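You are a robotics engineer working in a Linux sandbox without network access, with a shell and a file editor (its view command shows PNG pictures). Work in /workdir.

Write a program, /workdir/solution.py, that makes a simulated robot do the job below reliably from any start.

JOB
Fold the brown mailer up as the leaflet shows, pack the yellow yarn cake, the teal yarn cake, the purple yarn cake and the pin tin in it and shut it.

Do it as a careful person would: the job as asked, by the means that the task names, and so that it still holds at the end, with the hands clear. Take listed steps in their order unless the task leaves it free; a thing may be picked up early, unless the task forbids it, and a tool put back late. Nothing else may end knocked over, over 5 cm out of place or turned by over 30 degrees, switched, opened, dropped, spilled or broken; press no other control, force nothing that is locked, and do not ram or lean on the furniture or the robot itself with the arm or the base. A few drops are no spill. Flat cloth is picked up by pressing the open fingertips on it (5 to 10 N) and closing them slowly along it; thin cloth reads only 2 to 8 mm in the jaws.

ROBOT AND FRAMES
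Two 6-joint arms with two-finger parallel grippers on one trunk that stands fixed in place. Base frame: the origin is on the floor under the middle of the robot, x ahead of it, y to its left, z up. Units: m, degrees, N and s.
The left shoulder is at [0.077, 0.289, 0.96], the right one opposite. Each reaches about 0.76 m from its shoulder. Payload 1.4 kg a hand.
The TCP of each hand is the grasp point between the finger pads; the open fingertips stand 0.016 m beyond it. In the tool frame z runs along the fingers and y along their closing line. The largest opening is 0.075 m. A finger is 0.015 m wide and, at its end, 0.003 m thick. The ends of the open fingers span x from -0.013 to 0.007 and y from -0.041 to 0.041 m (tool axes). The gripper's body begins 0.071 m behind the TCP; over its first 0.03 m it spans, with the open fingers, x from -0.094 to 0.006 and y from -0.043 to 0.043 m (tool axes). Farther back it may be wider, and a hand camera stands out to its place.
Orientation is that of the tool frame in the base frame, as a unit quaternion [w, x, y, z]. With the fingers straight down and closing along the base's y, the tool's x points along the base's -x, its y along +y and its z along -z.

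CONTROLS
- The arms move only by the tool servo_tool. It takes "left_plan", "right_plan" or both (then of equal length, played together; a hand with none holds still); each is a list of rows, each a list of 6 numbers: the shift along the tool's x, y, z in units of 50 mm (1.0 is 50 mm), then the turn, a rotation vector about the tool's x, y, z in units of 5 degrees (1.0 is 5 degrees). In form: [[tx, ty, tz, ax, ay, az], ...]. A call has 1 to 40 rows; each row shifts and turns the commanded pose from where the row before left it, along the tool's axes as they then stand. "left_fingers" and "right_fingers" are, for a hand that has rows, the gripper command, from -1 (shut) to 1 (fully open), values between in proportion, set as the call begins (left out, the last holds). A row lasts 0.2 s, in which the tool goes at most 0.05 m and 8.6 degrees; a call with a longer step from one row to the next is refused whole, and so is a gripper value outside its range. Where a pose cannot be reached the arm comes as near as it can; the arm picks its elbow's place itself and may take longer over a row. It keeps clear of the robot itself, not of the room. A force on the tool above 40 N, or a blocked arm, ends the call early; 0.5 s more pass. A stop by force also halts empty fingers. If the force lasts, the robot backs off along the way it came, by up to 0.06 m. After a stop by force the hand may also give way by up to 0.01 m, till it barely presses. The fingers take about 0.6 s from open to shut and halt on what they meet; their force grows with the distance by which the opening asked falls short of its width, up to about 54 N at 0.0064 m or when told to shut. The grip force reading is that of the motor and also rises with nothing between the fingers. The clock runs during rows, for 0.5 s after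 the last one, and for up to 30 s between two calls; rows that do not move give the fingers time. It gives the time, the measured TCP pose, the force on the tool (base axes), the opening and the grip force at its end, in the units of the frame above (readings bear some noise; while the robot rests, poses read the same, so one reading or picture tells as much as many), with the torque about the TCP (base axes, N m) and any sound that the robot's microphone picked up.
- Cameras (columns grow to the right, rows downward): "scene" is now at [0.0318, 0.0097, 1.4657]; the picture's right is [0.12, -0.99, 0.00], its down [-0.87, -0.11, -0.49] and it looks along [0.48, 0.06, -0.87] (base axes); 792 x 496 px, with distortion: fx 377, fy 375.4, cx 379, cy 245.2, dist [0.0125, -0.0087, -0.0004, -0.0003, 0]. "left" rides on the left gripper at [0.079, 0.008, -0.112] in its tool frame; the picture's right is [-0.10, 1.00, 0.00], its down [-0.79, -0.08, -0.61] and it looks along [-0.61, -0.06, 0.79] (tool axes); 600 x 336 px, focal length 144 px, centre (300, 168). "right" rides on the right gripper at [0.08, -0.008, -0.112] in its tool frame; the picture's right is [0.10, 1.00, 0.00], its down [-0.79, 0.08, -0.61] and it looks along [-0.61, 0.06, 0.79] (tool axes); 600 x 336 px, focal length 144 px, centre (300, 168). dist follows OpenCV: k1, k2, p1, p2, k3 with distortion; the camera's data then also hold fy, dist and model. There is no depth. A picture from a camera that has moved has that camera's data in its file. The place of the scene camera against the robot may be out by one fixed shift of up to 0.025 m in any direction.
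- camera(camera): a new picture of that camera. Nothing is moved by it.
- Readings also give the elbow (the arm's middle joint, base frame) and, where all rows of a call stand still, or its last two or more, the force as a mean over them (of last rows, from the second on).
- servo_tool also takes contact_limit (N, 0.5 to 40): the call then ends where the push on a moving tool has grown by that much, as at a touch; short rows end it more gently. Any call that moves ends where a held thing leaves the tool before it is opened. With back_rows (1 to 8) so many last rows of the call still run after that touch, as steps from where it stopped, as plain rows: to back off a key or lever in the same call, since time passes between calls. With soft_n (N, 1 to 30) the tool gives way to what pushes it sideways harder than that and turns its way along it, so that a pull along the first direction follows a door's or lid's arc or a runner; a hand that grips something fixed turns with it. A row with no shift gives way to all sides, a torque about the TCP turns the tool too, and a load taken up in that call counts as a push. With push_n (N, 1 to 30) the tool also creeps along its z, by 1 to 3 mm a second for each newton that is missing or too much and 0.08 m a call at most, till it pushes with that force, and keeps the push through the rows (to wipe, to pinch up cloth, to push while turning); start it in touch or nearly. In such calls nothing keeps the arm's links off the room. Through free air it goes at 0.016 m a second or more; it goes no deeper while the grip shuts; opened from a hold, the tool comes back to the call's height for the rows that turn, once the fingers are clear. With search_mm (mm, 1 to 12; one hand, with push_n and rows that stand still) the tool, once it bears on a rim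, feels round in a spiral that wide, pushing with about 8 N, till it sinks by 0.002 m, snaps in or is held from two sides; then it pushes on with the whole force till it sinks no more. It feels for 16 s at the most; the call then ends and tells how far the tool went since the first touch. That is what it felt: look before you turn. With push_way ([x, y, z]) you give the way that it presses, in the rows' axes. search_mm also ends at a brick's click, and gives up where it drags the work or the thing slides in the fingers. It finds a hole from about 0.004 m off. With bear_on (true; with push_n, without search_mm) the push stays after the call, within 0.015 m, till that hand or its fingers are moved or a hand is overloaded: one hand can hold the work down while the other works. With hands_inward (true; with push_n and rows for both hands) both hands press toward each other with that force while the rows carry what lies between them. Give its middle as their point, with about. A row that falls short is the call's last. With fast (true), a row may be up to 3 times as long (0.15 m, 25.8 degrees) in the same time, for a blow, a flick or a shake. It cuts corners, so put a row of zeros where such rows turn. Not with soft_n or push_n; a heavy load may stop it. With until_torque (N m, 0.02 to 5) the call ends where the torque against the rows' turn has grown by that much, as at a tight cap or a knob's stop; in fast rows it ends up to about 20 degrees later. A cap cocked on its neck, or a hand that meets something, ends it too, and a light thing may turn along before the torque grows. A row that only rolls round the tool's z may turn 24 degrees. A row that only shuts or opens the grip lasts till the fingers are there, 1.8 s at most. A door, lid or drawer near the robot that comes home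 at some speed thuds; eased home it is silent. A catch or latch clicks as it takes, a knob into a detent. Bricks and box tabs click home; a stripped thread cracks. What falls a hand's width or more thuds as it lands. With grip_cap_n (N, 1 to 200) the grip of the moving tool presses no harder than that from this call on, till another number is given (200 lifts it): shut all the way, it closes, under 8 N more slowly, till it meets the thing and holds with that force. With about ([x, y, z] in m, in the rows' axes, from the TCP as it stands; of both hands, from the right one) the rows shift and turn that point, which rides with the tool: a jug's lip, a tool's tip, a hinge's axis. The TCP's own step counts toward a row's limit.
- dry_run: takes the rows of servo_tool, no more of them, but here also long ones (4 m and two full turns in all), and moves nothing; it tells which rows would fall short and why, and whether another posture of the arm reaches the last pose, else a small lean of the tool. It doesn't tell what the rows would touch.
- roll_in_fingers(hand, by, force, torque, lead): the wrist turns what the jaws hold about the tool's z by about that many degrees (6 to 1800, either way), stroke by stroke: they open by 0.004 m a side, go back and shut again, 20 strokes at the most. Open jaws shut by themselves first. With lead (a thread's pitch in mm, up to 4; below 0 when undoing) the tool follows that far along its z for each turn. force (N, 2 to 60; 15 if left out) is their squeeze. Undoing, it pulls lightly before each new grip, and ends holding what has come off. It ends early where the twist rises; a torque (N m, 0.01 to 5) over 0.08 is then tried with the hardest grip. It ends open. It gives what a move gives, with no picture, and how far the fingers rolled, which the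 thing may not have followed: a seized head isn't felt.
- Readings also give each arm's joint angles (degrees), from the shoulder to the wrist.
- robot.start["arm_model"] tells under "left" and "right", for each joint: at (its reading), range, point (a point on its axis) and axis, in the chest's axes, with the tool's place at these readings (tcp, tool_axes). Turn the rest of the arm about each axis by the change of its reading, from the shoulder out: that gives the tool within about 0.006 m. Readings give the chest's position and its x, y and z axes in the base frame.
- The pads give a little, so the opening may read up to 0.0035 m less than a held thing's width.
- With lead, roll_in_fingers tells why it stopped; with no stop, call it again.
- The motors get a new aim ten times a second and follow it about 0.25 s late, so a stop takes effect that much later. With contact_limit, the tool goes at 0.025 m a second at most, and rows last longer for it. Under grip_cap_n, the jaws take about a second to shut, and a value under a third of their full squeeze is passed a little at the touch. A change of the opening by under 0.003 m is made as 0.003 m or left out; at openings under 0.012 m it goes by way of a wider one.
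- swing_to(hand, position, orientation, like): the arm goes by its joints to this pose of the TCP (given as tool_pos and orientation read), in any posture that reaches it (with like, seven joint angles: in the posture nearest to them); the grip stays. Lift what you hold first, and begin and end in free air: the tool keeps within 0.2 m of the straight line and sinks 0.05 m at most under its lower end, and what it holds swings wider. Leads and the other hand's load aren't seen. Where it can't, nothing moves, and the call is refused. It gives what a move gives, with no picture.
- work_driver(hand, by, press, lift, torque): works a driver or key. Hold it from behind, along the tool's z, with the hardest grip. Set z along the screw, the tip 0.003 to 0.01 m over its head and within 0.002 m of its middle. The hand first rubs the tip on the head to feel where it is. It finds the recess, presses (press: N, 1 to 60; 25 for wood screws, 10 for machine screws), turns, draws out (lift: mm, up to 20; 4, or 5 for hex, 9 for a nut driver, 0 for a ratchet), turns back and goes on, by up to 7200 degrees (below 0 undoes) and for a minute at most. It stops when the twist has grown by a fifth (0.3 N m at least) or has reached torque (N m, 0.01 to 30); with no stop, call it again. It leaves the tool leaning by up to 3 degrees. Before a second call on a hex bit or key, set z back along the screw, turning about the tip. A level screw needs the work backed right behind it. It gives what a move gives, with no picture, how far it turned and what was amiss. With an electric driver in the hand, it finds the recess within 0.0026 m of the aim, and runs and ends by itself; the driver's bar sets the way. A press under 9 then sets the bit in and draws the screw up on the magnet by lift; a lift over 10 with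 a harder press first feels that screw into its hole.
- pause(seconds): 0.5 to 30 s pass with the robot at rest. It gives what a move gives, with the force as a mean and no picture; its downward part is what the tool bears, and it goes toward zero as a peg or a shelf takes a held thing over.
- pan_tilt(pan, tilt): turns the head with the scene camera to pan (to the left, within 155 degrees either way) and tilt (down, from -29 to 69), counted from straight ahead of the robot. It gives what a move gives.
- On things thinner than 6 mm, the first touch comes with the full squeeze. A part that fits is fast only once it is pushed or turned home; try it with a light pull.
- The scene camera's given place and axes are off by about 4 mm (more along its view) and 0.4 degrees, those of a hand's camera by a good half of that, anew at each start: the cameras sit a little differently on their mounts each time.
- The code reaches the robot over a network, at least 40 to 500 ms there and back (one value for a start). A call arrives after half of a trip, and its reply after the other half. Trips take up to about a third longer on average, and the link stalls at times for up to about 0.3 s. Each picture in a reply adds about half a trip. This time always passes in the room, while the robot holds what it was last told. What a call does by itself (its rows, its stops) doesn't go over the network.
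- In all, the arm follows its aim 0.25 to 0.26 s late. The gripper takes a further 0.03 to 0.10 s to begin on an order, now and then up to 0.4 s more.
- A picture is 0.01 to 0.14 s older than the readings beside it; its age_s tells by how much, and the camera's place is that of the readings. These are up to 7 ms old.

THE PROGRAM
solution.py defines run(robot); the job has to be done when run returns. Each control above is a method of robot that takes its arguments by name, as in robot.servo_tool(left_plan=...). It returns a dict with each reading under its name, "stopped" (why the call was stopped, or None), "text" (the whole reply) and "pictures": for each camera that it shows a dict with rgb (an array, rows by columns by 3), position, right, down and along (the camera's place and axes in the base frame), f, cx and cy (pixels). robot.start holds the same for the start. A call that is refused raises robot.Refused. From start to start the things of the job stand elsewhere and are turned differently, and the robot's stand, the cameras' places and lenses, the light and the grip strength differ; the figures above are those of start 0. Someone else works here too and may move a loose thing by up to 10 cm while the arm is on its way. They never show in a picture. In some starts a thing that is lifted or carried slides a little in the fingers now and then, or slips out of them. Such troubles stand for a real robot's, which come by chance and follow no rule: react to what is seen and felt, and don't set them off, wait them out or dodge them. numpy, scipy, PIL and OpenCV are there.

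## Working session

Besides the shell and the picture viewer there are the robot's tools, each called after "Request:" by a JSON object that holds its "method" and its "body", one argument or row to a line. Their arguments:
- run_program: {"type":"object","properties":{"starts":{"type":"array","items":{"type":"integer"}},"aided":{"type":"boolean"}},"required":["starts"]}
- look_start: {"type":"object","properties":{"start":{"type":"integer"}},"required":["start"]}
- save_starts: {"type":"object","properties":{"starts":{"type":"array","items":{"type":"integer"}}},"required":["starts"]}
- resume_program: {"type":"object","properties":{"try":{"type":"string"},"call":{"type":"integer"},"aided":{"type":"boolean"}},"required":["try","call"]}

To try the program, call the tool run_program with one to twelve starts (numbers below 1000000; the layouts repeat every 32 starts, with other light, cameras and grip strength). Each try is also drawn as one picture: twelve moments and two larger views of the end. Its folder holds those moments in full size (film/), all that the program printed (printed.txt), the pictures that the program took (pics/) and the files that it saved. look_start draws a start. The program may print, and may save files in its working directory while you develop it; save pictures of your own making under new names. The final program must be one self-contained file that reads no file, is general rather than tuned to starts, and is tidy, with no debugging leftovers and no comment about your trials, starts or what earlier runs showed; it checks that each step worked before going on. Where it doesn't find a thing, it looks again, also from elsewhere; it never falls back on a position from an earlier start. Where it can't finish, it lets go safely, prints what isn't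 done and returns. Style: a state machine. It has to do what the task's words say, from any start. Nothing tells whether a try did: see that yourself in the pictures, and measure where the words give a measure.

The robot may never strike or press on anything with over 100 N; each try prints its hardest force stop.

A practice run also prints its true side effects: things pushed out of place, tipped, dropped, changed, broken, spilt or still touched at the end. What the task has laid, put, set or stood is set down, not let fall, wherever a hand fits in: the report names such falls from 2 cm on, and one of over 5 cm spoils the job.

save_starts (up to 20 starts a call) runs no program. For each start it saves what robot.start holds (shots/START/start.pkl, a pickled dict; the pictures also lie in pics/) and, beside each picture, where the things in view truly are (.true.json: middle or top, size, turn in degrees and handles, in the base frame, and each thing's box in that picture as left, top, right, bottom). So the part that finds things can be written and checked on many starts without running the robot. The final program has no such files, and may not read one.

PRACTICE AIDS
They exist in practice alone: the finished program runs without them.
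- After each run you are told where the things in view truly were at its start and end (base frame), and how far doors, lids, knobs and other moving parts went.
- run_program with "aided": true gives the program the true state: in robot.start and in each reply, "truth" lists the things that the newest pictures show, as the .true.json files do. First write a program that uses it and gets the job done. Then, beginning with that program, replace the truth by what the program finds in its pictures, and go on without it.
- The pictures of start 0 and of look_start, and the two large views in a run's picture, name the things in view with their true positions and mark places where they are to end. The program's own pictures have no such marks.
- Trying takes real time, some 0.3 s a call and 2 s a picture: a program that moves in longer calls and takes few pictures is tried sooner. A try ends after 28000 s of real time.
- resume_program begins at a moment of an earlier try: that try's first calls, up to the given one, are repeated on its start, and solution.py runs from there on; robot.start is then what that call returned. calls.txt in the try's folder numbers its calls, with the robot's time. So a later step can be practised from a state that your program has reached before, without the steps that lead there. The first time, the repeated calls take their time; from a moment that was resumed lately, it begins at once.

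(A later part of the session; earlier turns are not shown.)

Request:
{"method": "run_program", "body": {
  "starts": [32,33,34,35,36,38,39,40,41,42],
  "aided": true
}}

```text
start 32: the program crashed; ended at 6 s after 5 calls; force stops 0; side effects: none; picture: runs/089_start32/film.png
truly, at the start (base frame, m): brown mailer middle [0.44, -0.056, 0.721], turned -93.0 degrees; yellow yarn cake middle [0.592, -0.327, 0.734], turned -111.0 degrees; brown mailer inside top [0.444, -0.056, 0.723], turned -93.0 degrees; teal yarn cake middle [0.4, -0.329, 0.734], turned 134.0 degrees; purple yarn cake middle [0.432, 0.37, 0.734], turned -30.0 degrees; pin tin middle [0.512, 0.217, 0.73], turned 164.0 degrees; brown mailer right front ear middle [0.354, -0.169, 0.721], turned to -0.0 degrees (shut 90.0, open 0.0); brown mailer right outer wall middle [0.433, -0.18, 0.721], turned to -0.0 degrees (shut 90.0, open 0.0); brown mailer right wall top middle [0.431, -0.21, 0.721], turned to 0.0 degrees (shut 90.0, open 0.0); brown mailer right inner wall middle [0.429, -0.239, 0.721], turned to 0.0 degrees (shut 90.0, open 0.0); brown mailer front wall middle [0.36, -0.051, 0.721], turned to 0.0 degrees (shut 90.0, open 0.0); brown mailer right back ear middle [0.512, -0.179, 0.721], turned to 0.0 degrees (shut 90.0, open 0.0); brown mailer left front ear middle [0.368, 0.067, 0.721], turned to -0.0 degrees (shut 90.0, open 0.0); brown mailer left inner wall middle [0.451, 0.128, 0.721], turned to 0.0 degrees (shut 90.0, open 0.0); brown mailer left wall top middle [0.449, 0.099, 0.721], turned to 0.0 degrees (shut 90.0, open 0.0); brown mailer left outer wall middle [0.447, 0.069, 0.721], turned to -0.0 degrees (shut 90.0, open 0.0)
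truly, at the end (base frame, m): brown mailer middle [0.44, -0.056, 0.721], turned -93.0 degrees; yellow yarn cake middle [0.592, -0.327, 0.734], turned -111.0 degrees; brown mailer inside top [0.444, -0.056, 0.723], turned -93.0 degrees; teal yarn cake middle [0.4, -0.329, 0.734], turned 134.0 degrees; purple yarn cake middle [0.432, 0.37, 0.734], turned -30.0 degrees; pin tin middle [0.512, 0.217, 0.73], turned 164.0 degrees; brown mailer right inner wall middle [0.429, -0.239, 0.721], turned to 0.0 degrees (shut 90.0, open 0.0); brown mailer right front ear middle [0.354, -0.169, 0.721], turned to -0.0 degrees (shut 90.0, open 0.0); brown mailer right wall top middle [0.431, -0.21, 0.721], turned to 0.0 degrees (shut 90.0, open 0.0); brown mailer right outer wall middle [0.433, -0.18, 0.721], turned to -0.0 degrees (shut 90.0, open 0.0); brown mailer left inner wall middle [0.451, 0.128, 0.721], turned to 0.0 degrees (shut 90.0, open 0.0); brown mailer right back ear middle [0.512, -0.179, 0.721], turned to 0.0 degrees (shut 90.0, open 0.0); brown mailer left front ear middle [0.368, 0.067, 0.721], turned to -0.0 degrees (shut 90.0, open 0.0); brown mailer left wall top middle [0.449, 0.099, 0.721], turned to 0.0 degrees (shut 90.0, open 0.0); brown mailer front wall middle [0.36, -0.051, 0.721], turned to 0.0 degrees (shut 90.0, open 0.0); brown mailer left outer wall middle [0.447, 0.069, 0.721], turned to -0.0 degrees (shut 90.0, open 0.0)
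truly, parts that move: brown mailer right front ear turns from 90 (shut) to 0 (open) degrees: -0 at the start, -0 to -0 on the way, -0 at the end; brown mailer right outer wall turns from 90 (shut) to 0 (open) degrees: -0 at the start, -0 to -0 on the way, -0 at the end; brown mailer right wall top turns from 90 (shut) to 0 (open) degrees: 0 at the start, 0 to 0 on the way, 0 at the end; brown mailer right inner wall turns from 90 (shut) to 0 (open) degrees: 0 at the start, 0 to 0 on the way, 0 at the end; brown mailer front wall turns from 90 (shut) to 0 (open) degrees: 0 at the start, 0 to 0 on the way, 0 at the end; brown mailer right back ear turns from 90 (shut) to 0 (open) degrees: 0 at the start, 0 to 0 on the way, 0 at the end; brown mailer left front ear turns from 90 (shut) to 0 (open) degrees: -0 at the start, -0 to -0 on the way, -0 at the end; brown mailer left inner wall turns from 90 (shut) to 0 (open) degrees: 0 at the start, 0 to 0 on the way, 0 at the end
Traceback (most recent call last):
  File "<string>", line 99, in run
  File "solution.py", line 10, in run
    o=[np.round(calibrate(rig,h),1).min() for h in HANDS]
                ~~~~~~~~~^^^^^^^
TypeError: calibrate() takes 1 positional argument but 2 were given

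start 33: the program crashed; ended at 5 s after 5 calls; force stops 0; side effects: none; picture: runs/089_start33/film.png
truly, at the start (base frame, m): brown mailer middle [0.445, -0.104, 0.721], turned -93.0 degrees; brown mailer inside top [0.449, -0.104, 0.723], turned -93.0 degrees; teal yarn cake middle [0.453, -0.391, 0.734], turned -65.0 degrees; purple yarn cake middle [0.545, 0.325, 0.734], turned -56.0 degrees; pin tin middle [0.321, 0.168, 0.73], turned 12.0 degrees; brown mailer front wall middle [0.365, -0.1, 0.721], turned to 0.0 degrees (shut 90.0, open 0.0); brown mailer right front ear middle [0.36, -0.218, 0.721], turned to -0.0 degrees (shut 90.0, open 0.0); brown mailer right outer wall middle [0.438, -0.229, 0.721], turned to -0.0 degrees (shut 90.0, open 0.0); brown mailer left front ear middle [0.373, 0.019, 0.721], turned to -0.0 degrees (shut 90.0, open 0.0); brown mailer right wall top middle [0.437, -0.259, 0.721], turned to 0.0 degrees (shut 90.0, open 0.0); brown mailer right inner wall middle [0.435, -0.288, 0.721], turned to 0.0 degrees (shut 90.0, open 0.0); brown mailer left inner wall middle [0.456, 0.08, 0.721], turned to 0.0 degrees (shut 90.0, open 0.0); brown mailer left wall top middle [0.454, 0.051, 0.721], turned to 0.0 degrees (shut 90.0, open 0.0); brown mailer left outer wall middle [0.452, 0.021, 0.721], turned to -0.0 degrees (shut 90.0, open 0.0); brown mailer back wall middle [0.526, -0.109, 0.721], turned to -0.0 degrees (shut 90.0, open 0.0); brown mailer right back ear middle [0.518, -0.227, 0.721], turned to 0.0 degrees (shut 90.0, open 0.0)
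truly, at the end (base frame, m): brown mailer middle [0.445, -0.104, 0.721], turned -93.0 degrees; yellow yarn cake middle [0.574, -0.278, 0.734], turned 69.0 degrees; brown mailer inside top [0.449, -0.104, 0.723], turned -93.0 degrees; teal yarn cake middle [0.453, -0.391, 0.734], turned -65.0 degrees; purple yarn cake middle [0.545, 0.325, 0.734], turned -56.0 degrees; pin tin middle [0.321, 0.168, 0.73], turned 12.0 degrees; brown mailer right inner wall middle [0.435, -0.288, 0.721], turned to 0.0 degrees (shut 90.0, open 0.0); brown mailer right front ear middle [0.36, -0.218, 0.721], turned to -0.0 degrees (shut 90.0, open 0.0); brown mailer right wall top middle [0.437, -0.259, 0.721], turned to 0.0 degrees (shut 90.0, open 0.0); brown mailer right outer wall middle [0.438, -0.229, 0.721], turned to -0.0 degrees (shut 90.0, open 0.0); brown mailer right back ear middle [0.518, -0.227, 0.721], turned to 0.0 degrees (shut 90.0, open 0.0); brown mailer front wall middle [0.365, -0.1, 0.721], turned to 0.0 degrees (shut 90.0, open 0.0); brown mailer left inner wall middle [0.456, 0.08, 0.721], turned to 0.0 degrees (shut 90.0, open 0.0)
truly, parts that move: brown mailer front wall turns from 90 (shut) to 0 (open) degrees: 0 at the start, 0 to 0 on the way, 0 at the end; brown mailer right front ear turns from 90 (shut) to 0 (open) degrees: -0 at the start, -0 to -0 on the way, -0 at the end; brown mailer right outer wall turns from 90 (shut) to 0 (open) degrees: -0 at the start, -0 to -0 on the way, -0 at the end; brown mailer left front ear turns from 90 (shut) to 0 (open) degrees: -0 at the start, -0 to -0 on the way, -0 at the end; brown mailer right wall top turns from 90 (shut) to 0 (open) degrees: 0 at the start, 0 to 0 on the way, 0 at the end; brown mailer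 right inner wall turns from 90 (shut) to 0 (open) degrees: 0 at the start, 0 to 0 on the way, 0 at the end; brown mailer left inner wall turns from 90 (shut) to 0 (open) degrees: 0 at the start, 0 to 0 on the way, 0 at the end; brown mailer left wall top turns from 90 (shut) to 0 (open) degrees: 0 at the start, 0 to 0 on the way, 0 at the end
Traceback (most recent call last):
  File "<string>", line 99, in run
  File "solution.py", line 10, in run
    o=[np.round(calibrate(rig,h),1).min() for h in HANDS]
                ~~~~~~~~~^^^^^^^
TypeError: calibrate() takes 1 positional argument but 2 were given

start 34: the program crashed; ended at 6 s after 5 calls; force stops 0; side effects: none; picture: runs/089_start34/film.png
truly, at the start (base frame, m): brown mailer middle [0.289, -0.013, 0.721], turned -100.0 degrees; yellow yarn cake middle [0.304, -0.301, 0.734], turned -123.0 degrees; brown mailer inside top [0.293, -0.014, 0.723], turned -100.0 degrees; teal yarn cake middle [0.386, -0.252, 0.734], turned -30.0 degrees; purple yarn cake middle [0.269, 0.266, 0.734], turned -45.0 degrees; pin tin middle [0.348, 0.351, 0.73], turned 68.0 degrees; brown mailer right outer wall middle [0.267, -0.136, 0.721], turned to -0.0 degrees (shut 90.0, open 0.0); brown mailer right back ear middle [0.346, -0.144, 0.721], turned to 0.0 degrees (shut 90.0, open 0.0); brown mailer right wall top middle [0.262, -0.166, 0.721], turned to 0.0 degrees (shut 90.0, open 0.0); brown mailer right inner wall middle [0.256, -0.195, 0.721], turned to 0.0 degrees (shut 90.0, open 0.0); brown mailer back wall middle [0.368, -0.028, 0.721], turned to -0.0 degrees (shut 90.0, open 0.0); brown mailer right front ear middle [0.19, -0.116, 0.721], turned to -0.0 degrees (shut 90.0, open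 0.0); brown mailer right lid wing middle [0.428, -0.146, 0.721], turned to 0.0 degrees (shut 90.0, open 0.0); brown mailer left wall top middle [0.316, 0.139, 0.721], turned to 0.0 degrees (shut 90.0, open 0.0); brown mailer left inner wall middle [0.322, 0.168, 0.721], turned to 0.0 degrees (shut 90.0, open 0.0); brown mailer left outer wall middle [0.311, 0.11, 0.721], turned to -0.0 degrees (shut 90.0, open 0.0)
truly, at the end (base frame, m): brown mailer middle [0.289, -0.013, 0.721], turned -100.0 degrees; yellow yarn cake middle [0.304, -0.301, 0.734], turned -123.0 degrees; brown mailer inside top [0.293, -0.014, 0.723], turned -100.0 degrees; teal yarn cake middle [0.386, -0.252, 0.734], turned -30.0 degrees; purple yarn cake middle [0.269, 0.266, 0.734], turned -45.0 degrees; pin tin middle [0.348, 0.351, 0.73], turned 68.0 degrees; brown mailer right inner wall middle [0.256, -0.195, 0.721], turned to 0.0 degrees (shut 90.0, open 0.0); brown mailer right wall top middle [0.262, -0.166, 0.721], turned to 0.0 degrees (shut 90.0, open 0.0); brown mailer left inner wall middle [0.322, 0.168, 0.721], turned to 0.0 degrees (shut 90.0, open 0.0); brown mailer right outer wall middle [0.267, -0.136, 0.721], turned to -0.0 degrees (shut 90.0, open 0.0); brown mailer right back ear middle [0.346, -0.144, 0.721], turned to 0.0 degrees (shut 90.0, open 0.0); brown mailer left wall top middle [0.316, 0.139, 0.721], turned to 0.0 degrees (shut 90.0, open 0.0); leaflet middle [0.61, 0.446, 0.853], turned -83.0 degrees; brown mailer right front ear middle [0.19, -0.116, 0.721], turned to -0.0 degrees (shut 90.0, open 0.0); brown mailer left front ear middle [0.232, 0.117, 0.721], turned to -0.0 degrees (shut 90.0, open 0.0); brown mailer right lid wing middle [0.428, -0.146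, 0.721], turned to 0.0 degrees (shut 90.0, open 0.0)
truly, parts that move: brown mailer right outer wall turns from 90 (shut) to 0 (open) degrees: -0 at the start, -0 to -0 on the way, -0 at the end; brown mailer right back ear turns from 90 (shut) to 0 (open) degrees: 0 at the start, 0 to 0 on the way, 0 at the end; brown mailer right wall top turns from 90 (shut) to 0 (open) degrees: 0 at the start, 0 to 0 on the way, 0 at the end; brown mailer right inner wall turns from 90 (shut) to 0 (open) degrees: 0 at the start, 0 to 0 on the way, 0 at the end; brown mailer back wall turns from 90 (shut) to 0 (open) degrees: -0 at the start, -0 to -0 on the way, -0 at the end; brown mailer right front ear turns from 90 (shut) to 0 (open) degrees: -0 at the start, -0 to -0 on the way, -0 at the end; brown mailer right lid wing turns from 90 (shut) to 0 (open) degrees: 0 at the start, 0 to 0 on the way, 0 at the end; brown mailer left wall top turns from 90 (shut) to 0 (open) degrees: 0 at the start, 0 to 0 on the way, 0 at the end
Traceback (most recent call last):
  File "<string>", line 99, in run
  File "solution.py", line 10, in run
    o=[np.round(calibrate(rig,h),1).min() for h in HANDS]
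                ~~~~~~~~~^^^^^^^
TypeError: calibrate() takes 1 positional argument but 2 were given

start 35: the program crashed; ended at 5 s after 5 calls; force stops 0; side effects: none; picture: runs/089_start35/film.png
truly, at the start (base frame, m): brown mailer middle [0.32, 0.105, 0.721], turned -86.0 degrees; yellow yarn cake middle [0.391, -0.165, 0.734], turned -128.0 degrees; brown mailer inside top [0.324, 0.105, 0.723], turned -86.0 degrees; teal yarn cake middle [0.517, -0.174, 0.734], turned 168.0 degrees; purple yarn cake middle [0.461, 0.314, 0.734], turned 107.0 degrees; pin tin middle [0.359, 0.484, 0.73], turned -151.0 degrees; brown mailer right wall top middle [0.33, -0.05, 0.721], turned to 0.0 degrees (shut 90.0, open 0.0); brown mailer right inner wall middle [0.332, -0.079, 0.721], turned to 0.0 degrees (shut 90.0, open 0.0); brown mailer right outer wall middle [0.328, -0.02, 0.721], turned to -0.0 degrees (shut 90.0, open 0.0); brown mailer right front ear middle [0.248, -0.018, 0.721], turned to -0.0 degrees (shut 90.0, open 0.0); brown mailer right back ear middle [0.406, -0.008, 0.721], turned to 0.0 degrees (shut 90.0, open 0.0); brown mailer left inner wall middle [0.308, 0.289, 0.721], turned to 0.0 degrees (shut 90.0, open 0.0); brown mailer left wall top middle [0.309, 0.26, 0.721], turned to 0.0 degrees (shut 90.0, open 0.0); brown mailer left back ear middle [0.391, 0.228, 0.721], turned to 0.0 degrees (shut 90.0, open 0.0); brown mailer left outer wall middle [0.311, 0.23, 0.721], turned to -0.0 degrees (shut 90.0, open 0.0); brown mailer front wall middle [0.239, 0.1, 0.721], turned to -0.0 degrees (shut 90.0, open 0.0)
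truly, at the end (base frame, m): brown mailer middle [0.32, 0.105, 0.721], turned -86.0 degrees; yellow yarn cake middle [0.391, -0.165, 0.734], turned -128.0 degrees; brown mailer inside top [0.324, 0.105, 0.723], turned -86.0 degrees; teal yarn cake middle [0.517, -0.174, 0.734], turned 168.0 degrees; purple yarn cake middle [0.461, 0.314, 0.734], turned 107.0 degrees; pin tin middle [0.359, 0.484, 0.73], turned -151.0 degrees; brown mailer left inner wall middle [0.308, 0.289, 0.721], turned to 0.0 degrees (shut 90.0, open 0.0); brown mailer left wall top middle [0.309, 0.26, 0.721], turned to 0.0 degrees (shut 90.0, open 0.0); brown mailer left outer wall middle [0.311, 0.23, 0.721], turned to -0.0 degrees (shut 90.0, open 0.0); brown mailer left front ear middle [0.233, 0.218, 0.721], turned to -0.0 degrees (shut 90.0, open 0.0); brown mailer left back ear middle [0.391, 0.228, 0.721], turned to 0.0 degrees (shut 90.0, open 0.0); brown mailer left lid wing middle [0.473, 0.221, 0.721], turned to 0.0 degrees (shut 90.0, open 0.0); brown mailer front wall middle [0.239, 0.1, 0.721], turned to -0.0 degrees (shut 90.0, open 0.0); leaflet middle [0.639, 0.453, 0.853], turned -84.0 degrees; brown mailer back wall middle [0.4, 0.11, 0.721], turned to -0.0 degrees (shut 90.0, open 0.0); brown mailer right inner wall middle [0.332, -0.079, 0.721], turned to 0.0 degrees (shut 90.0, open 0.0)
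truly, parts that move: brown mailer right wall top turns from 90 (shut) to 0 (open) degrees: 0 at the start, 0 to 0 on the way, 0 at the end; brown mailer right inner wall turns from 90 (shut) to 0 (open) degrees: 0 at the start, 0 to 0 on the way, 0 at the end; brown mailer right outer wall turns from 90 (shut) to 0 (open) degrees: -0 at the start, -0 to -0 on the way, -0 at the end; brown mailer right front ear turns from 90 (shut) to 0 (open) degrees: -0 at the start, -0 to -0 on the way, -0 at the end; brown mailer right back ear turns from 90 (shut) to 0 (open) degrees: 0 at the start, 0 to 0 on the way, 0 at the end; brown mailer left inner wall turns from 90 (shut) to 0 (open) degrees: 0 at the start, 0 to 0 on the way, 0 at the end; brown mailer left wall top turns from 90 (shut) to 0 (open) degrees: 0 at the start, 0 to 0 on the way, 0 at the end; brown mailer left back ear turns from 90 (shut) to 0 (open) degrees: 0 at the start, 0 to 0 on the way, 0 at the end
Traceback (most recent call last):
  File "<string>", line 99, in run
  File "solution.py", line 10, in run
    o=[np.round(calibrate(rig,h),1).min() for h in HANDS]
                ~~~~~~~~~^^^^^^^
TypeError: calibrate() takes 1 positional argument but 2 were given

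start 36: the program crashed; ended at 6 s after 5 calls; force stops 0; side effects: none; picture: runs/089_start36/film.png
truly, at the start (base frame, m): brown mailer middle [0.39, -0.033, 0.721], turned -108.0 degrees; yellow yarn cake middle [0.432, -0.349, 0.734], turned 40.0 degrees; brown mailer inside top [0.394, -0.034, 0.723], turned -108.0 degrees; teal yarn cake middle [0.359, -0.402, 0.734], turned 159.0 degrees; purple yarn cake middle [0.341, 0.209, 0.734], turned 115.0 degrees; pin tin middle [0.526, 0.126, 0.73], turned -38.0 degrees; brown mailer left front ear middle [0.352, 0.104, 0.721], turned to -0.0 degrees (shut 90.0, open 0.0); brown mailer left outer wall middle [0.429, 0.086, 0.721], turned to -0.0 degrees (shut 90.0, open 0.0); brown mailer left wall top middle [0.439, 0.114, 0.721], turned to 0.0 degrees (shut 90.0, open 0.0); brown mailer front wall middle [0.314, -0.007, 0.721], turned to 0.0 degrees (shut 90.0, open 0.0); brown mailer left inner wall middle [0.448, 0.142, 0.721], turned to 0.0 degrees (shut 90.0, open 0.0); brown mailer right inner wall middle [0.331, -0.208, 0.721], turned to 0.0 degrees (shut 90.0, open 0.0); brown mailer right wall top middle [0.341, -0.18, 0.721], turned to 0.0 degrees (shut 90.0, open 0.0); brown mailer right outer wall middle [0.35, -0.151, 0.721], turned to -0.0 degrees (shut 90.0, open 0.0); brown mailer right back ear middle [0.427, -0.17, 0.721], turned to 0.0 degrees (shut 90.0, open 0.0); brown mailer left back ear middle [0.502, 0.054, 0.721], turned to 0.0 degrees (shut 90.0, open 0.0)
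truly, at the end (base frame, m): brown mailer middle [0.39, -0.033, 0.721], turned -108.0 degrees; yellow yarn cake middle [0.432, -0.349, 0.734], turned 40.0 degrees; brown mailer inside top [0.394, -0.034, 0.723], turned -108.0 degrees; teal yarn cake middle [0.359, -0.402, 0.734], turned 159.0 degrees; purple yarn cake middle [0.341, 0.209, 0.734], turned 115.0 degrees; pin tin middle [0.526, 0.126, 0.73], turned -38.0 degrees; brown mailer right inner wall middle [0.331, -0.208, 0.721], turned to 0.0 degrees (shut 90.0, open 0.0); brown mailer right wall top middle [0.341, -0.18, 0.721], turned to 0.0 degrees (shut 90.0, open 0.0); brown mailer right outer wall middle [0.35, -0.151, 0.721], turned to -0.0 degrees (shut 90.0, open 0.0); brown mailer right back ear middle [0.427, -0.17, 0.721], turned to 0.0 degrees (shut 90.0, open 0.0); brown mailer right front ear middle [0.277, -0.12, 0.721], turned to -0.0 degrees (shut 90.0, open 0.0); brown mailer left front ear middle [0.352, 0.104, 0.721], turned to -0.0 degrees (shut 90.0, open 0.0); brown mailer left inner wall middle [0.448, 0.142, 0.721], turned to 0.0 degrees (shut 90.0, open 0.0); brown mailer right lid wing middle [0.508, -0.185, 0.721], turned to 0.0 degrees (shut 90.0, open 0.0); brown mailer left wall top middle [0.439, 0.114, 0.721], turned to 0.0 degrees (shut 90.0, open 0.0); brown mailer left outer wall middle [0.429, 0.086, 0.721], turned to -0.0 degrees (shut 90.0, open 0.0)
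truly, parts that move: brown mailer left front ear turns from 90 (shut) to 0 (open) degrees: -0 at the start, -0 to -0 on the way, -0 at the end; brown mailer left outer wall turns from 90 (shut) to 0 (open) degrees: -0 at the start, -0 to -0 on the way, -0 at the end; brown mailer left wall top turns from 90 (shut) to 0 (open) degrees: 0 at the start, 0 to 0 on the way, 0 at the end; brown mailer front wall turns from 90 (shut) to 0 (open) degrees: 0 at the start, 0 to 0 on the way, 0 at the end; brown mailer left inner wall turns from 90 (shut) to 0 (open) degrees: 0 at the start, 0 to 0 on the way, 0 at the end; brown mailer right inner wall turns from 90 (shut) to 0 (open) degrees: 0 at the start, 0 to 0 on the way, 0 at the end; brown mailer right wall top turns from 90 (shut) to 0 (open) degrees: 0 at the start, 0 to 0 on the way, 0 at the end; brown mailer right outer wall turns from 90 (shut) to 0 (open) degrees: -0 at the start, -0 to -0 on the way, -0 at the end
Traceback (most recent call last):
  File "<string>", line 99, in run
  File "solution.py", line 10, in run
    o=[np.round(calibrate(rig,h),1).min() for h in HANDS]
                ~~~~~~~~~^^^^^^^
TypeError: calibrate() takes 1 positional argument but 2 were given

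start 38: the program crashed; ended at 7 s after 5 calls; force stops 0; side effects: none; picture: runs/089_start38/film.png
truly, at the start (base frame, m): brown mailer middle [0.435, -0.224, 0.721], turned 5.0 degrees; yellow yarn cake middle [0.339, -0.413, 0.734], turned -60.0 degrees; brown mailer inside top [0.435, -0.22, 0.723], turned 5.0 degrees; teal yarn cake middle [0.552, -0.436, 0.734], turned -26.0 degrees; purple yarn cake middle [0.324, 0.18, 0.734], turned 131.0 degrees; pin tin middle [0.458, 0.139, 0.73], turned 139.0 degrees; brown mailer left front ear middle [0.324, -0.313, 0.721], turned to -0.0 degrees (shut 90.0, open 0.0); brown mailer left lid wing middle [0.316, -0.073, 0.721], turned to 0.0 degrees (shut 90.0, open 0.0); brown mailer left outer wall middle [0.311, -0.235, 0.721], turned to -0.0 degrees (shut 90.0, open 0.0); brown mailer tuck flap middle [0.415, 0.01, 0.721], turned to -0.0 degrees (shut 90.0, open 0.0); brown mailer left wall top middle [0.281, -0.238, 0.721], turned to 0.0 degrees (shut 90.0, open 0.0); brown mailer front wall middle [0.442, -0.304, 0.721], turned to 0.0 degrees (shut 90.0, open 0.0); brown mailer left inner wall middle [0.252, -0.24, 0.721], turned to 0.0 degrees (shut 90.0, open 0.0); brown mailer lid middle [0.422, -0.065, 0.721], turned to -0.0 degrees (shut 90.0, open 0.0); brown mailer left back ear middle [0.311, -0.156, 0.721], turned to 0.0 degrees (shut 90.0, open 0.0); brown mailer back wall middle [0.429, -0.144, 0.721], turned to -0.0 degrees (shut 90.0, open 0.0)
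truly, at the end (base frame, m): brown mailer middle [0.435, -0.224, 0.721], turned 5.0 degrees; yellow yarn cake middle [0.339, -0.413, 0.734], turned -60.0 degrees; brown mailer inside top [0.435, -0.22, 0.723], turned 5.0 degrees; teal yarn cake middle [0.552, -0.436, 0.734], turned -26.0 degrees; purple yarn cake middle [0.324, 0.18, 0.734], turned 131.0 degrees; pin tin middle [0.458, 0.139, 0.73], turned 139.0 degrees; brown mailer left front ear middle [0.324, -0.313, 0.721], turned to -0.0 degrees (shut 90.0, open 0.0); brown mailer left inner wall middle [0.252, -0.24, 0.721], turned to 0.0 degrees (shut 90.0, open 0.0); brown mailer left wall top middle [0.281, -0.238, 0.721], turned to 0.0 degrees (shut 90.0, open 0.0); brown mailer left outer wall middle [0.311, -0.235, 0.721], turned to -0.0 degrees (shut 90.0, open 0.0); brown mailer front wall middle [0.442, -0.304, 0.721], turned to 0.0 degrees (shut 90.0, open 0.0); brown mailer left back ear middle [0.311, -0.156, 0.721], turned to 0.0 degrees (shut 90.0, open 0.0); brown mailer back wall middle [0.429, -0.144, 0.721], turned to -0.0 degrees (shut 90.0, open 0.0); brown mailer right front ear middle [0.56, -0.293, 0.721], turned to -0.0 degrees (shut 90.0, open 0.0); brown mailer left lid wing middle [0.316, -0.073, 0.721], turned to 0.0 degrees (shut 90.0, open 0.0); leaflet middle [0.652, 0.281, 0.853], turned -90.0 degrees
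truly, parts that move: brown mailer left front ear turns from 90 (shut) to 0 (open) degrees: -0 at the start, -0 to -0 on the way, -0 at the end; brown mailer left lid wing turns from 90 (shut) to 0 (open) degrees: 0 at the start, 0 to 0 on the way, 0 at the end; brown mailer left outer wall turns from 90 (shut) to 0 (open) degrees: -0 at the start, -0 to -0 on the way, -0 at the end; brown mailer tuck flap turns from 90 (shut) to 0 (open) degrees: -0 at the start, -0 to -0 on the way, -0 at the end; brown mailer left wall top turns from 90 (shut) to 0 (open) degrees: 0 at the start, 0 to 0 on the way, 0 at the end; brown mailer front wall turns from 90 (shut) to 0 (open) degrees: 0 at the start, 0 to 0 on the way, 0 at the end; brown mailer left inner wall turns from 90 (shut) to 0 (open) degrees: 0 at the start, 0 to 0 on the way, 0 at the end; brown mailer lid turns from 90 (shut) to 0 (open) degrees: -0 at the start, -0 to -0 on the way, -0 at the end
Traceback (most recent call last):
  File "<string>", line 99, in run
  File "solution.py", line 10, in run
    o=[np.round(calibrate(rig,h),1).min() for h in HANDS]
                ~~~~~~~~~^^^^^^^
TypeError: calibrate() takes 1 positional argument but 2 were given

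start 39: the program crashed; ended at 5 s after 5 calls; force stops 0; side effects: none; picture: runs/089_start39/film.png
truly, at the start (base frame, m): brown mailer middle [0.476, -0.074, 0.721], turned -90.0 degrees; yellow yarn cake middle [0.349, -0.329, 0.734], turned -144.0 degrees; brown mailer inside top [0.48, -0.074, 0.723], turned -90.0 degrees; teal yarn cake middle [0.609, -0.269, 0.734], turned 103.0 degrees; purple yarn cake middle [0.399, 0.268, 0.734], turned -127.0 degrees; pin tin middle [0.329, 0.351, 0.73], turned 127.0 degrees; brown mailer right front ear middle [0.397, -0.193, 0.721], turned to -0.0 degrees (shut 90.0, open 0.0); brown mailer left front ear middle [0.397, 0.044, 0.721], turned to -0.0 degrees (shut 90.0, open 0.0); brown mailer front wall middle [0.396, -0.074, 0.721], turned to 0.0 degrees (shut 90.0, open 0.0); brown mailer right outer wall middle [0.476, -0.199, 0.721], turned to -0.0 degrees (shut 90.0, open 0.0); brown mailer right wall top middle [0.476, -0.229, 0.721], turned to 0.0 degrees (shut 90.0, open 0.0); brown mailer right inner wall middle [0.476, -0.258, 0.721], turned to 0.0 degrees (shut 90.0, open 0.0); brown mailer left wall top middle [0.476, 0.081, 0.721], turned to 0.0 degrees (shut 90.0, open 0.0); brown mailer left inner wall middle [0.476, 0.11, 0.721], turned to 0.0 degrees (shut 90.0, open 0.0); brown mailer left outer wall middle [0.476, 0.051, 0.721], turned to -0.0 degrees (shut 90.0, open 0.0); brown mailer right back ear middle [0.555, -0.193, 0.721], turned to 0.0 degrees (shut 90.0, open 0.0)
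truly, at the end (base frame, m): brown mailer middle [0.476, -0.074, 0.721], turned -90.0 degrees; yellow yarn cake middle [0.349, -0.329, 0.734], turned -144.0 degrees; brown mailer inside top [0.48, -0.074, 0.723], turned -90.0 degrees; teal yarn cake middle [0.609, -0.269, 0.734], turned 103.0 degrees; purple yarn cake middle [0.399, 0.268, 0.734], turned -127.0 degrees; pin tin middle [0.329, 0.351, 0.73], turned 127.0 degrees; brown mailer right front ear middle [0.397, -0.193, 0.721], turned to -0.0 degrees (shut 90.0, open 0.0); brown mailer right inner wall middle [0.476, -0.258, 0.721], turned to 0.0 degrees (shut 90.0, open 0.0); brown mailer right wall top middle [0.476, -0.229, 0.721], turned to 0.0 degrees (shut 90.0, open 0.0); brown mailer right outer wall middle [0.476, -0.199, 0.721], turned to -0.0 degrees (shut 90.0, open 0.0); brown mailer front wall middle [0.396, -0.074, 0.721], turned to 0.0 degrees (shut 90.0, open 0.0); brown mailer right back ear middle [0.555, -0.193, 0.721], turned to 0.0 degrees (shut 90.0, open 0.0); brown mailer left inner wall middle [0.476, 0.11, 0.721], turned to 0.0 degrees (shut 90.0, open 0.0)
truly, parts that move: brown mailer right front ear turns from 90 (shut) to 0 (open) degrees: -0 at the start, -0 to -0 on the way, -0 at the end; brown mailer left front ear turns from 90 (shut) to 0 (open) degrees: -0 at the start, -0 to -0 on the way, -0 at the end; brown mailer front wall turns from 90 (shut) to 0 (open) degrees: 0 at the start, 0 to 0 on the way, 0 at the end; brown mailer right outer wall turns from 90 (shut) to 0 (open) degrees: -0 at the start, -0 to -0 on the way, -0 at the end; brown mailer right wall top turns from 90 (shut) to 0 (open) degrees: 0 at the start, 0 to 0 on the way, 0 at the end; brown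 mailer right inner wall turns from 90 (shut) to 0 (open) degrees: 0 at the start, 0 to 0 on the way, 0 at the end; brown mailer left wall top turns from 90 (shut) to 0 (open) degrees: 0 at the start, 0 to 0 on the way, 0 at the end; brown mailer left inner wall turns from 90 (shut) to 0 (open) degrees: 0 at the start, 0 to 0 on the way, 0 at the end
Traceback (most recent call last):
  File "<string>", line 99, in run
  File "solution.py", line 10, in run
    o=[np.round(calibrate(rig,h),1).min() for h in HANDS]
                ~~~~~~~~~^^^^^^^
TypeError: calibrate() takes 1 positional argument but 2 were given

start 40: the program crashed; ended at 5 s after 5 calls; force stops 0; side effects: none; picture: runs/089_start40/film.png
truly, at the start (base frame, m): brown mailer middle [0.488, -0.113, 0.721], turned 26.0 degrees; yellow yarn cake middle [0.644, -0.238, 0.734], turned 166.0 degrees; brown mailer inside top [0.486, -0.11, 0.723], turned 26.0 degrees; teal yarn cake middle [0.496, -0.331, 0.734], turned 153.0 degrees; purple yarn cake middle [0.487, 0.233, 0.734], turned 9.0 degrees; pin tin middle [0.333, 0.2, 0.73], turned 5.0 degrees; brown mailer tuck flap middle [0.385, 0.097, 0.721], turned to -0.0 degrees (shut 90.0, open 0.0); brown mailer left lid wing middle [0.322, -0.016, 0.721], turned to 0.0 degrees (shut 90.0, open 0.0); brown mailer lid middle [0.418, 0.03, 0.721], turned to -0.0 degrees (shut 90.0, open 0.0); brown mailer left back ear middle [0.346, -0.094, 0.721], turned to 0.0 degrees (shut 90.0, open 0.0); brown mailer back wall middle [0.452, -0.041, 0.721], turned to -0.0 degrees (shut 90.0, open 0.0); brown mailer right lid wing middle [0.513, 0.077, 0.721], turned to 0.0 degrees (shut 90.0, open 0.0); brown mailer right back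 ear middle [0.559, 0.01, 0.721], turned to 0.0 degrees (shut 90.0, open 0.0); brown mailer left outer wall middle [0.375, -0.168, 0.721], turned to -0.0 degrees (shut 90.0, open 0.0); brown mailer left wall top middle [0.349, -0.181, 0.721], turned to 0.0 degrees (shut 90.0, open 0.0); brown mailer left inner wall middle [0.322, -0.194, 0.721], turned to 0.0 degrees (shut 90.0, open 0.0)
truly, at the end (base frame, m): brown mailer middle [0.488, -0.113, 0.721], turned 26.0 degrees; yellow yarn cake middle [0.644, -0.238, 0.734], turned 166.0 degrees; brown mailer inside top [0.486, -0.11, 0.723], turned 26.0 degrees; teal yarn cake middle [0.496, -0.331, 0.734], turned 153.0 degrees; purple yarn cake middle [0.487, 0.233, 0.734], turned 9.0 degrees; pin tin middle [0.333, 0.2, 0.73], turned 5.0 degrees; brown mailer left inner wall middle [0.322, -0.194, 0.721], turned to 0.0 degrees (shut 90.0, open 0.0); brown mailer left front ear middle [0.416, -0.237, 0.721], turned to -0.0 degrees (shut 90.0, open 0.0); brown mailer left wall top middle [0.349, -0.181, 0.721], turned to 0.0 degrees (shut 90.0, open 0.0); brown mailer left outer wall middle [0.375, -0.168, 0.721], turned to -0.0 degrees (shut 90.0, open 0.0); brown mailer left back ear middle [0.346, -0.094, 0.721], turned to 0.0 degrees (shut 90.0, open 0.0); brown mailer front wall middle [0.523, -0.186, 0.721], turned to 0.0 degrees (shut 90.0, open 0.0); brown mailer tuck flap middle [0.385, 0.097, 0.721], turned to -0.0 degrees (shut 90.0, open 0.0); leaflet middle [0.677, 0.361, 0.853], turned -100.0 degrees
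truly, parts that move: brown mailer tuck flap turns from 90 (shut) to 0 (open) degrees: -0 at the start, -0 to -0 on the way, -0 at the end; brown mailer left lid wing turns from 90 (shut) to 0 (open) degrees: 0 at the start, 0 to 0 on the way, 0 at the end; brown mailer lid turns from 90 (shut) to 0 (open) degrees: -0 at the start, -0 to -0 on the way, -0 at the end; brown mailer left back ear turns from 90 (shut) to 0 (open) degrees: 0 at the start, 0 to 0 on the way, 0 at the end; brown mailer back wall turns from 90 (shut) to 0 (open) degrees: -0 at the start, -0 to -0 on the way, -0 at the end; brown mailer right lid wing turns from 90 (shut) to 0 (open) degrees: 0 at the start, 0 to 0 on the way, 0 at the end; brown mailer right back ear turns from 90 (shut) to 0 (open) degrees: 0 at the start, 0 to 0 on the way, 0 at the end; brown mailer left outer wall turns from 90 (shut) to 0 (open) degrees: -0 at the start, -0 to -0 on the way, -0 at the end
Traceback (most recent call last):
  File "<string>", line 99, in run
  File "solution.py", line 10, in run
    o=[np.round(calibrate(rig,h),1).min() for h in HANDS]
                ~~~~~~~~~^^^^^^^
TypeError: calibrate() takes 1 positional argument but 2 were given

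start 41: the program crashed; ended at 7 s after 5 calls; force stops 0; side effects: none; picture: runs/089_start41/film.png
truly, at the start (base frame, m): brown mailer middle [0.499, 0.0, 0.721], turned 14.0 degrees; yellow yarn cake middle [0.557, -0.168, 0.734], turned 151.0 degrees; brown mailer inside top [0.498, 0.004, 0.723], turned 14.0 degrees; teal yarn cake middle [0.421, -0.301, 0.734], turned 135.0 degrees; purple yarn cake middle [0.379, 0.399, 0.734], turned -29.0 degrees; pin tin middle [0.532, 0.352, 0.73], turned -47.0 degrees; brown mailer left inner wall middle [0.32, -0.044, 0.721], turned to 0.0 degrees (shut 90.0, open 0.0); brown mailer left wall top middle [0.348, -0.037, 0.721], turned to 0.0 degrees (shut 90.0, open 0.0); brown mailer left outer wall middle [0.377, -0.03, 0.721], turned to -0.0 degrees (shut 90.0, open 0.0); brown mailer left front ear middle [0.403, -0.105, 0.721], turned to -0.0 degrees (shut 90.0, open 0.0); brown mailer left back ear middle [0.365, 0.048, 0.721], turned to 0.0 degrees (shut 90.0, open 0.0); brown mailer left lid wing middle [0.357, 0.13, 0.721], turned to 0.0 degrees (shut 90.0, open 0.0); brown mailer front wall middle [0.518, -0.078, 0.721], turned to 0.0 degrees (shut 90.0, open 0.0); brown mailer lid middle [0.461, 0.155, 0.721], turned to -0.0 degrees (shut 90.0, open 0.0); brown mailer tuck flap middle [0.443, 0.228, 0.721], turned to -0.0 degrees (shut 90.0, open 0.0); brown mailer back wall middle [0.479, 0.078, 0.721], turned to -0.0 degrees (shut 90.0, open 0.0)
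truly, at the end (base frame, m): brown mailer middle [0.499, 0.0, 0.721], turned 14.0 degrees; yellow yarn cake middle [0.557, -0.168, 0.734], turned 151.0 degrees; brown mailer inside top [0.498, 0.004, 0.723], turned 14.0 degrees; teal yarn cake middle [0.421, -0.301, 0.734], turned 135.0 degrees; purple yarn cake middle [0.379, 0.399, 0.734], turned -29.0 degrees; pin tin middle [0.532, 0.352, 0.73], turned -47.0 degrees; brown mailer tuck flap middle [0.443, 0.228, 0.721], turned to -0.0 degrees (shut 90.0, open 0.0); brown mailer left lid wing middle [0.357, 0.13, 0.721], turned to 0.0 degrees (shut 90.0, open 0.0); brown mailer lid middle [0.461, 0.155, 0.721], turned to -0.0 degrees (shut 90.0, open 0.0); brown mailer left front ear middle [0.403, -0.105, 0.721], turned to -0.0 degrees (shut 90.0, open 0.0); brown mailer left inner wall middle [0.32, -0.044, 0.721], turned to 0.0 degrees (shut 90.0, open 0.0); brown mailer left back ear middle [0.365, 0.048, 0.721], turned to 0.0 degrees (shut 90.0, open 0.0); brown mailer right lid wing middle [0.563, 0.181, 0.721], turned to 0.0 degrees (shut 90.0, open 0.0)
truly, parts that move: brown mailer left inner wall turns from 90 (shut) to 0 (open) degrees: 0 at the start, 0 to 0 on the way, 0 at the end; brown mailer left wall top turns from 90 (shut) to 0 (open) degrees: 0 at the start, 0 to 0 on the way, 0 at the end; brown mailer left outer wall turns from 90 (shut) to 0 (open) degrees: -0 at the start, -0 to -0 on the way, -0 at the end; brown mailer left front ear turns from 90 (shut) to 0 (open) degrees: -0 at the start, -0 to -0 on the way, -0 at the end; brown mailer left back ear turns from 90 (shut) to 0 (open) degrees: 0 at the start, 0 to 0 on the way, 0 at the end; brown mailer left lid wing turns from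 90 (shut) to 0 (open) degrees: 0 at the start, 0 to 0 on the way, 0 at the end; brown mailer front wall turns from 90 (shut) to 0 (open) degrees: 0 at the start, 0 to 0 on the way, 0 at the end; brown mailer lid turns from 90 (shut) to 0 (open) degrees: -0 at the start, -0 to -0 on the way, -0 at the end
Traceback (most recent call last):
  File "<string>", line 99, in run
  File "solution.py", line 10, in run
    o=[np.round(calibrate(rig,h),1).min() for h in HANDS]
                ~~~~~~~~~^^^^^^^
TypeError: calibrate() takes 1 positional argument but 2 were given

start 42: the program crashed; ended at 6 s after 5 calls; force stops 0; side effects: none; picture: runs/089_start42/film.png
truly, at the start (base frame, m): brown mailer middle [0.461, -0.019, 0.721], turned -106.0 degrees; yellow yarn cake middle [0.307, -0.309, 0.734], turned 152.0 degrees; brown mailer inside top [0.464, -0.02, 0.723], turned -106.0 degrees; teal yarn cake middle [0.485, -0.289, 0.734], turned 24.0 degrees; purple yarn cake middle [0.386, 0.265, 0.734], turned 99.0 degrees; pin tin middle [0.476, 0.401, 0.73], turned -67.0 degrees; brown mailer right inner wall middle [0.409, -0.196, 0.721], turned to 0.0 degrees (shut 90.0, open 0.0); brown mailer right wall top middle [0.417, -0.168, 0.721], turned to 0.0 degrees (shut 90.0, open 0.0); brown mailer right front ear middle [0.352, -0.111, 0.721], turned to -0.0 degrees (shut 90.0, open 0.0); brown mailer right outer wall middle [0.426, -0.139, 0.721], turned to -0.0 degrees (shut 90.0, open 0.0); brown mailer right back ear middle [0.504, -0.155, 0.721], turned to 0.0 degrees (shut 90.0, open 0.0); brown mailer left front ear middle [0.418, 0.117, 0.721], turned to -0.0 degrees (shut 90.0, open 0.0); brown mailer front wall middle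 [0.384, 0.004, 0.721], turned to 0.0 degrees (shut 90.0, open 0.0); brown mailer right lid wing middle [0.585, -0.165, 0.721], turned to 0.0 degrees (shut 90.0, open 0.0); brown mailer back wall middle [0.538, -0.041, 0.721], turned to -0.0 degrees (shut 90.0, open 0.0); brown mailer left outer wall middle [0.495, 0.101, 0.721], turned to -0.0 degrees (shut 90.0, open 0.0)
truly, at the end (base frame, m): brown mailer middle [0.461, -0.019, 0.721], turned -106.0 degrees; yellow yarn cake middle [0.307, -0.309, 0.734], turned 152.0 degrees; brown mailer inside top [0.464, -0.02, 0.723], turned -106.0 degrees; teal yarn cake middle [0.485, -0.289, 0.734], turned 24.0 degrees; purple yarn cake middle [0.386, 0.265, 0.734], turned 99.0 degrees; pin tin middle [0.476, 0.401, 0.73], turned -67.0 degrees; brown mailer right inner wall middle [0.409, -0.196, 0.721], turned to 0.0 degrees (shut 90.0, open 0.0); brown mailer right wall top middle [0.417, -0.168, 0.721], turned to 0.0 degrees (shut 90.0, open 0.0); brown mailer right front ear middle [0.352, -0.111, 0.721], turned to -0.0 degrees (shut 90.0, open 0.0); brown mailer right outer wall middle [0.426, -0.139, 0.721], turned to -0.0 degrees (shut 90.0, open 0.0); brown mailer left front ear middle [0.418, 0.117, 0.721], turned to -0.0 degrees (shut 90.0, open 0.0); brown mailer right back ear middle [0.504, -0.155, 0.721], turned to 0.0 degrees (shut 90.0, open 0.0); brown mailer left inner wall middle [0.512, 0.158, 0.721], turned to 0.0 degrees (shut 90.0, open 0.0); brown mailer left wall top middle [0.504, 0.13, 0.721], turned to 0.0 degrees (shut 90.0, open 0.0); brown mailer left outer wall middle [0.495, 0.101, 0.721], turned to -0.0 degrees (shut 90.0, open 0.0)
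truly, parts that move: brown mailer right inner wall turns from 90 (shut) to 0 (open) degrees: 0 at the start, 0 to 0 on the way, 0 at the end; brown mailer right wall top turns from 90 (shut) to 0 (open) degrees: 0 at the start, 0 to 0 on the way, 0 at the end; brown mailer right front ear turns from 90 (shut) to 0 (open) degrees: -0 at the start, -0 to -0 on the way, -0 at the end; brown mailer right outer wall turns from 90 (shut) to 0 (open) degrees: -0 at the start, -0 to -0 on the way, -0 at the end; brown mailer right back ear turns from 90 (shut) to 0 (open) degrees: 0 at the start, 0 to 0 on the way, 0 at the end; brown mailer left front ear turns from 90 (shut) to 0 (open) degrees: -0 at the start, -0 to -0 on the way, -0 at the end; brown mailer front wall turns from 90 (shut) to 0 (open) degrees: 0 at the start, 0 to 0 on the way, 0 at the end; brown mailer right lid wing turns from 90 (shut) to 0 (open) degrees: 0 at the start, 0 to 0 on the way, 0 at the end
Traceback (most recent call last):
  File "<string>", line 99, in run
  File "solution.py", line 10, in run
    o=[np.round(calibrate(rig,h),1).min() for h in HANDS]
                ~~~~~~~~~^^^^^^^
TypeError: calibrate() takes 1 positional argument but 2 were given
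```

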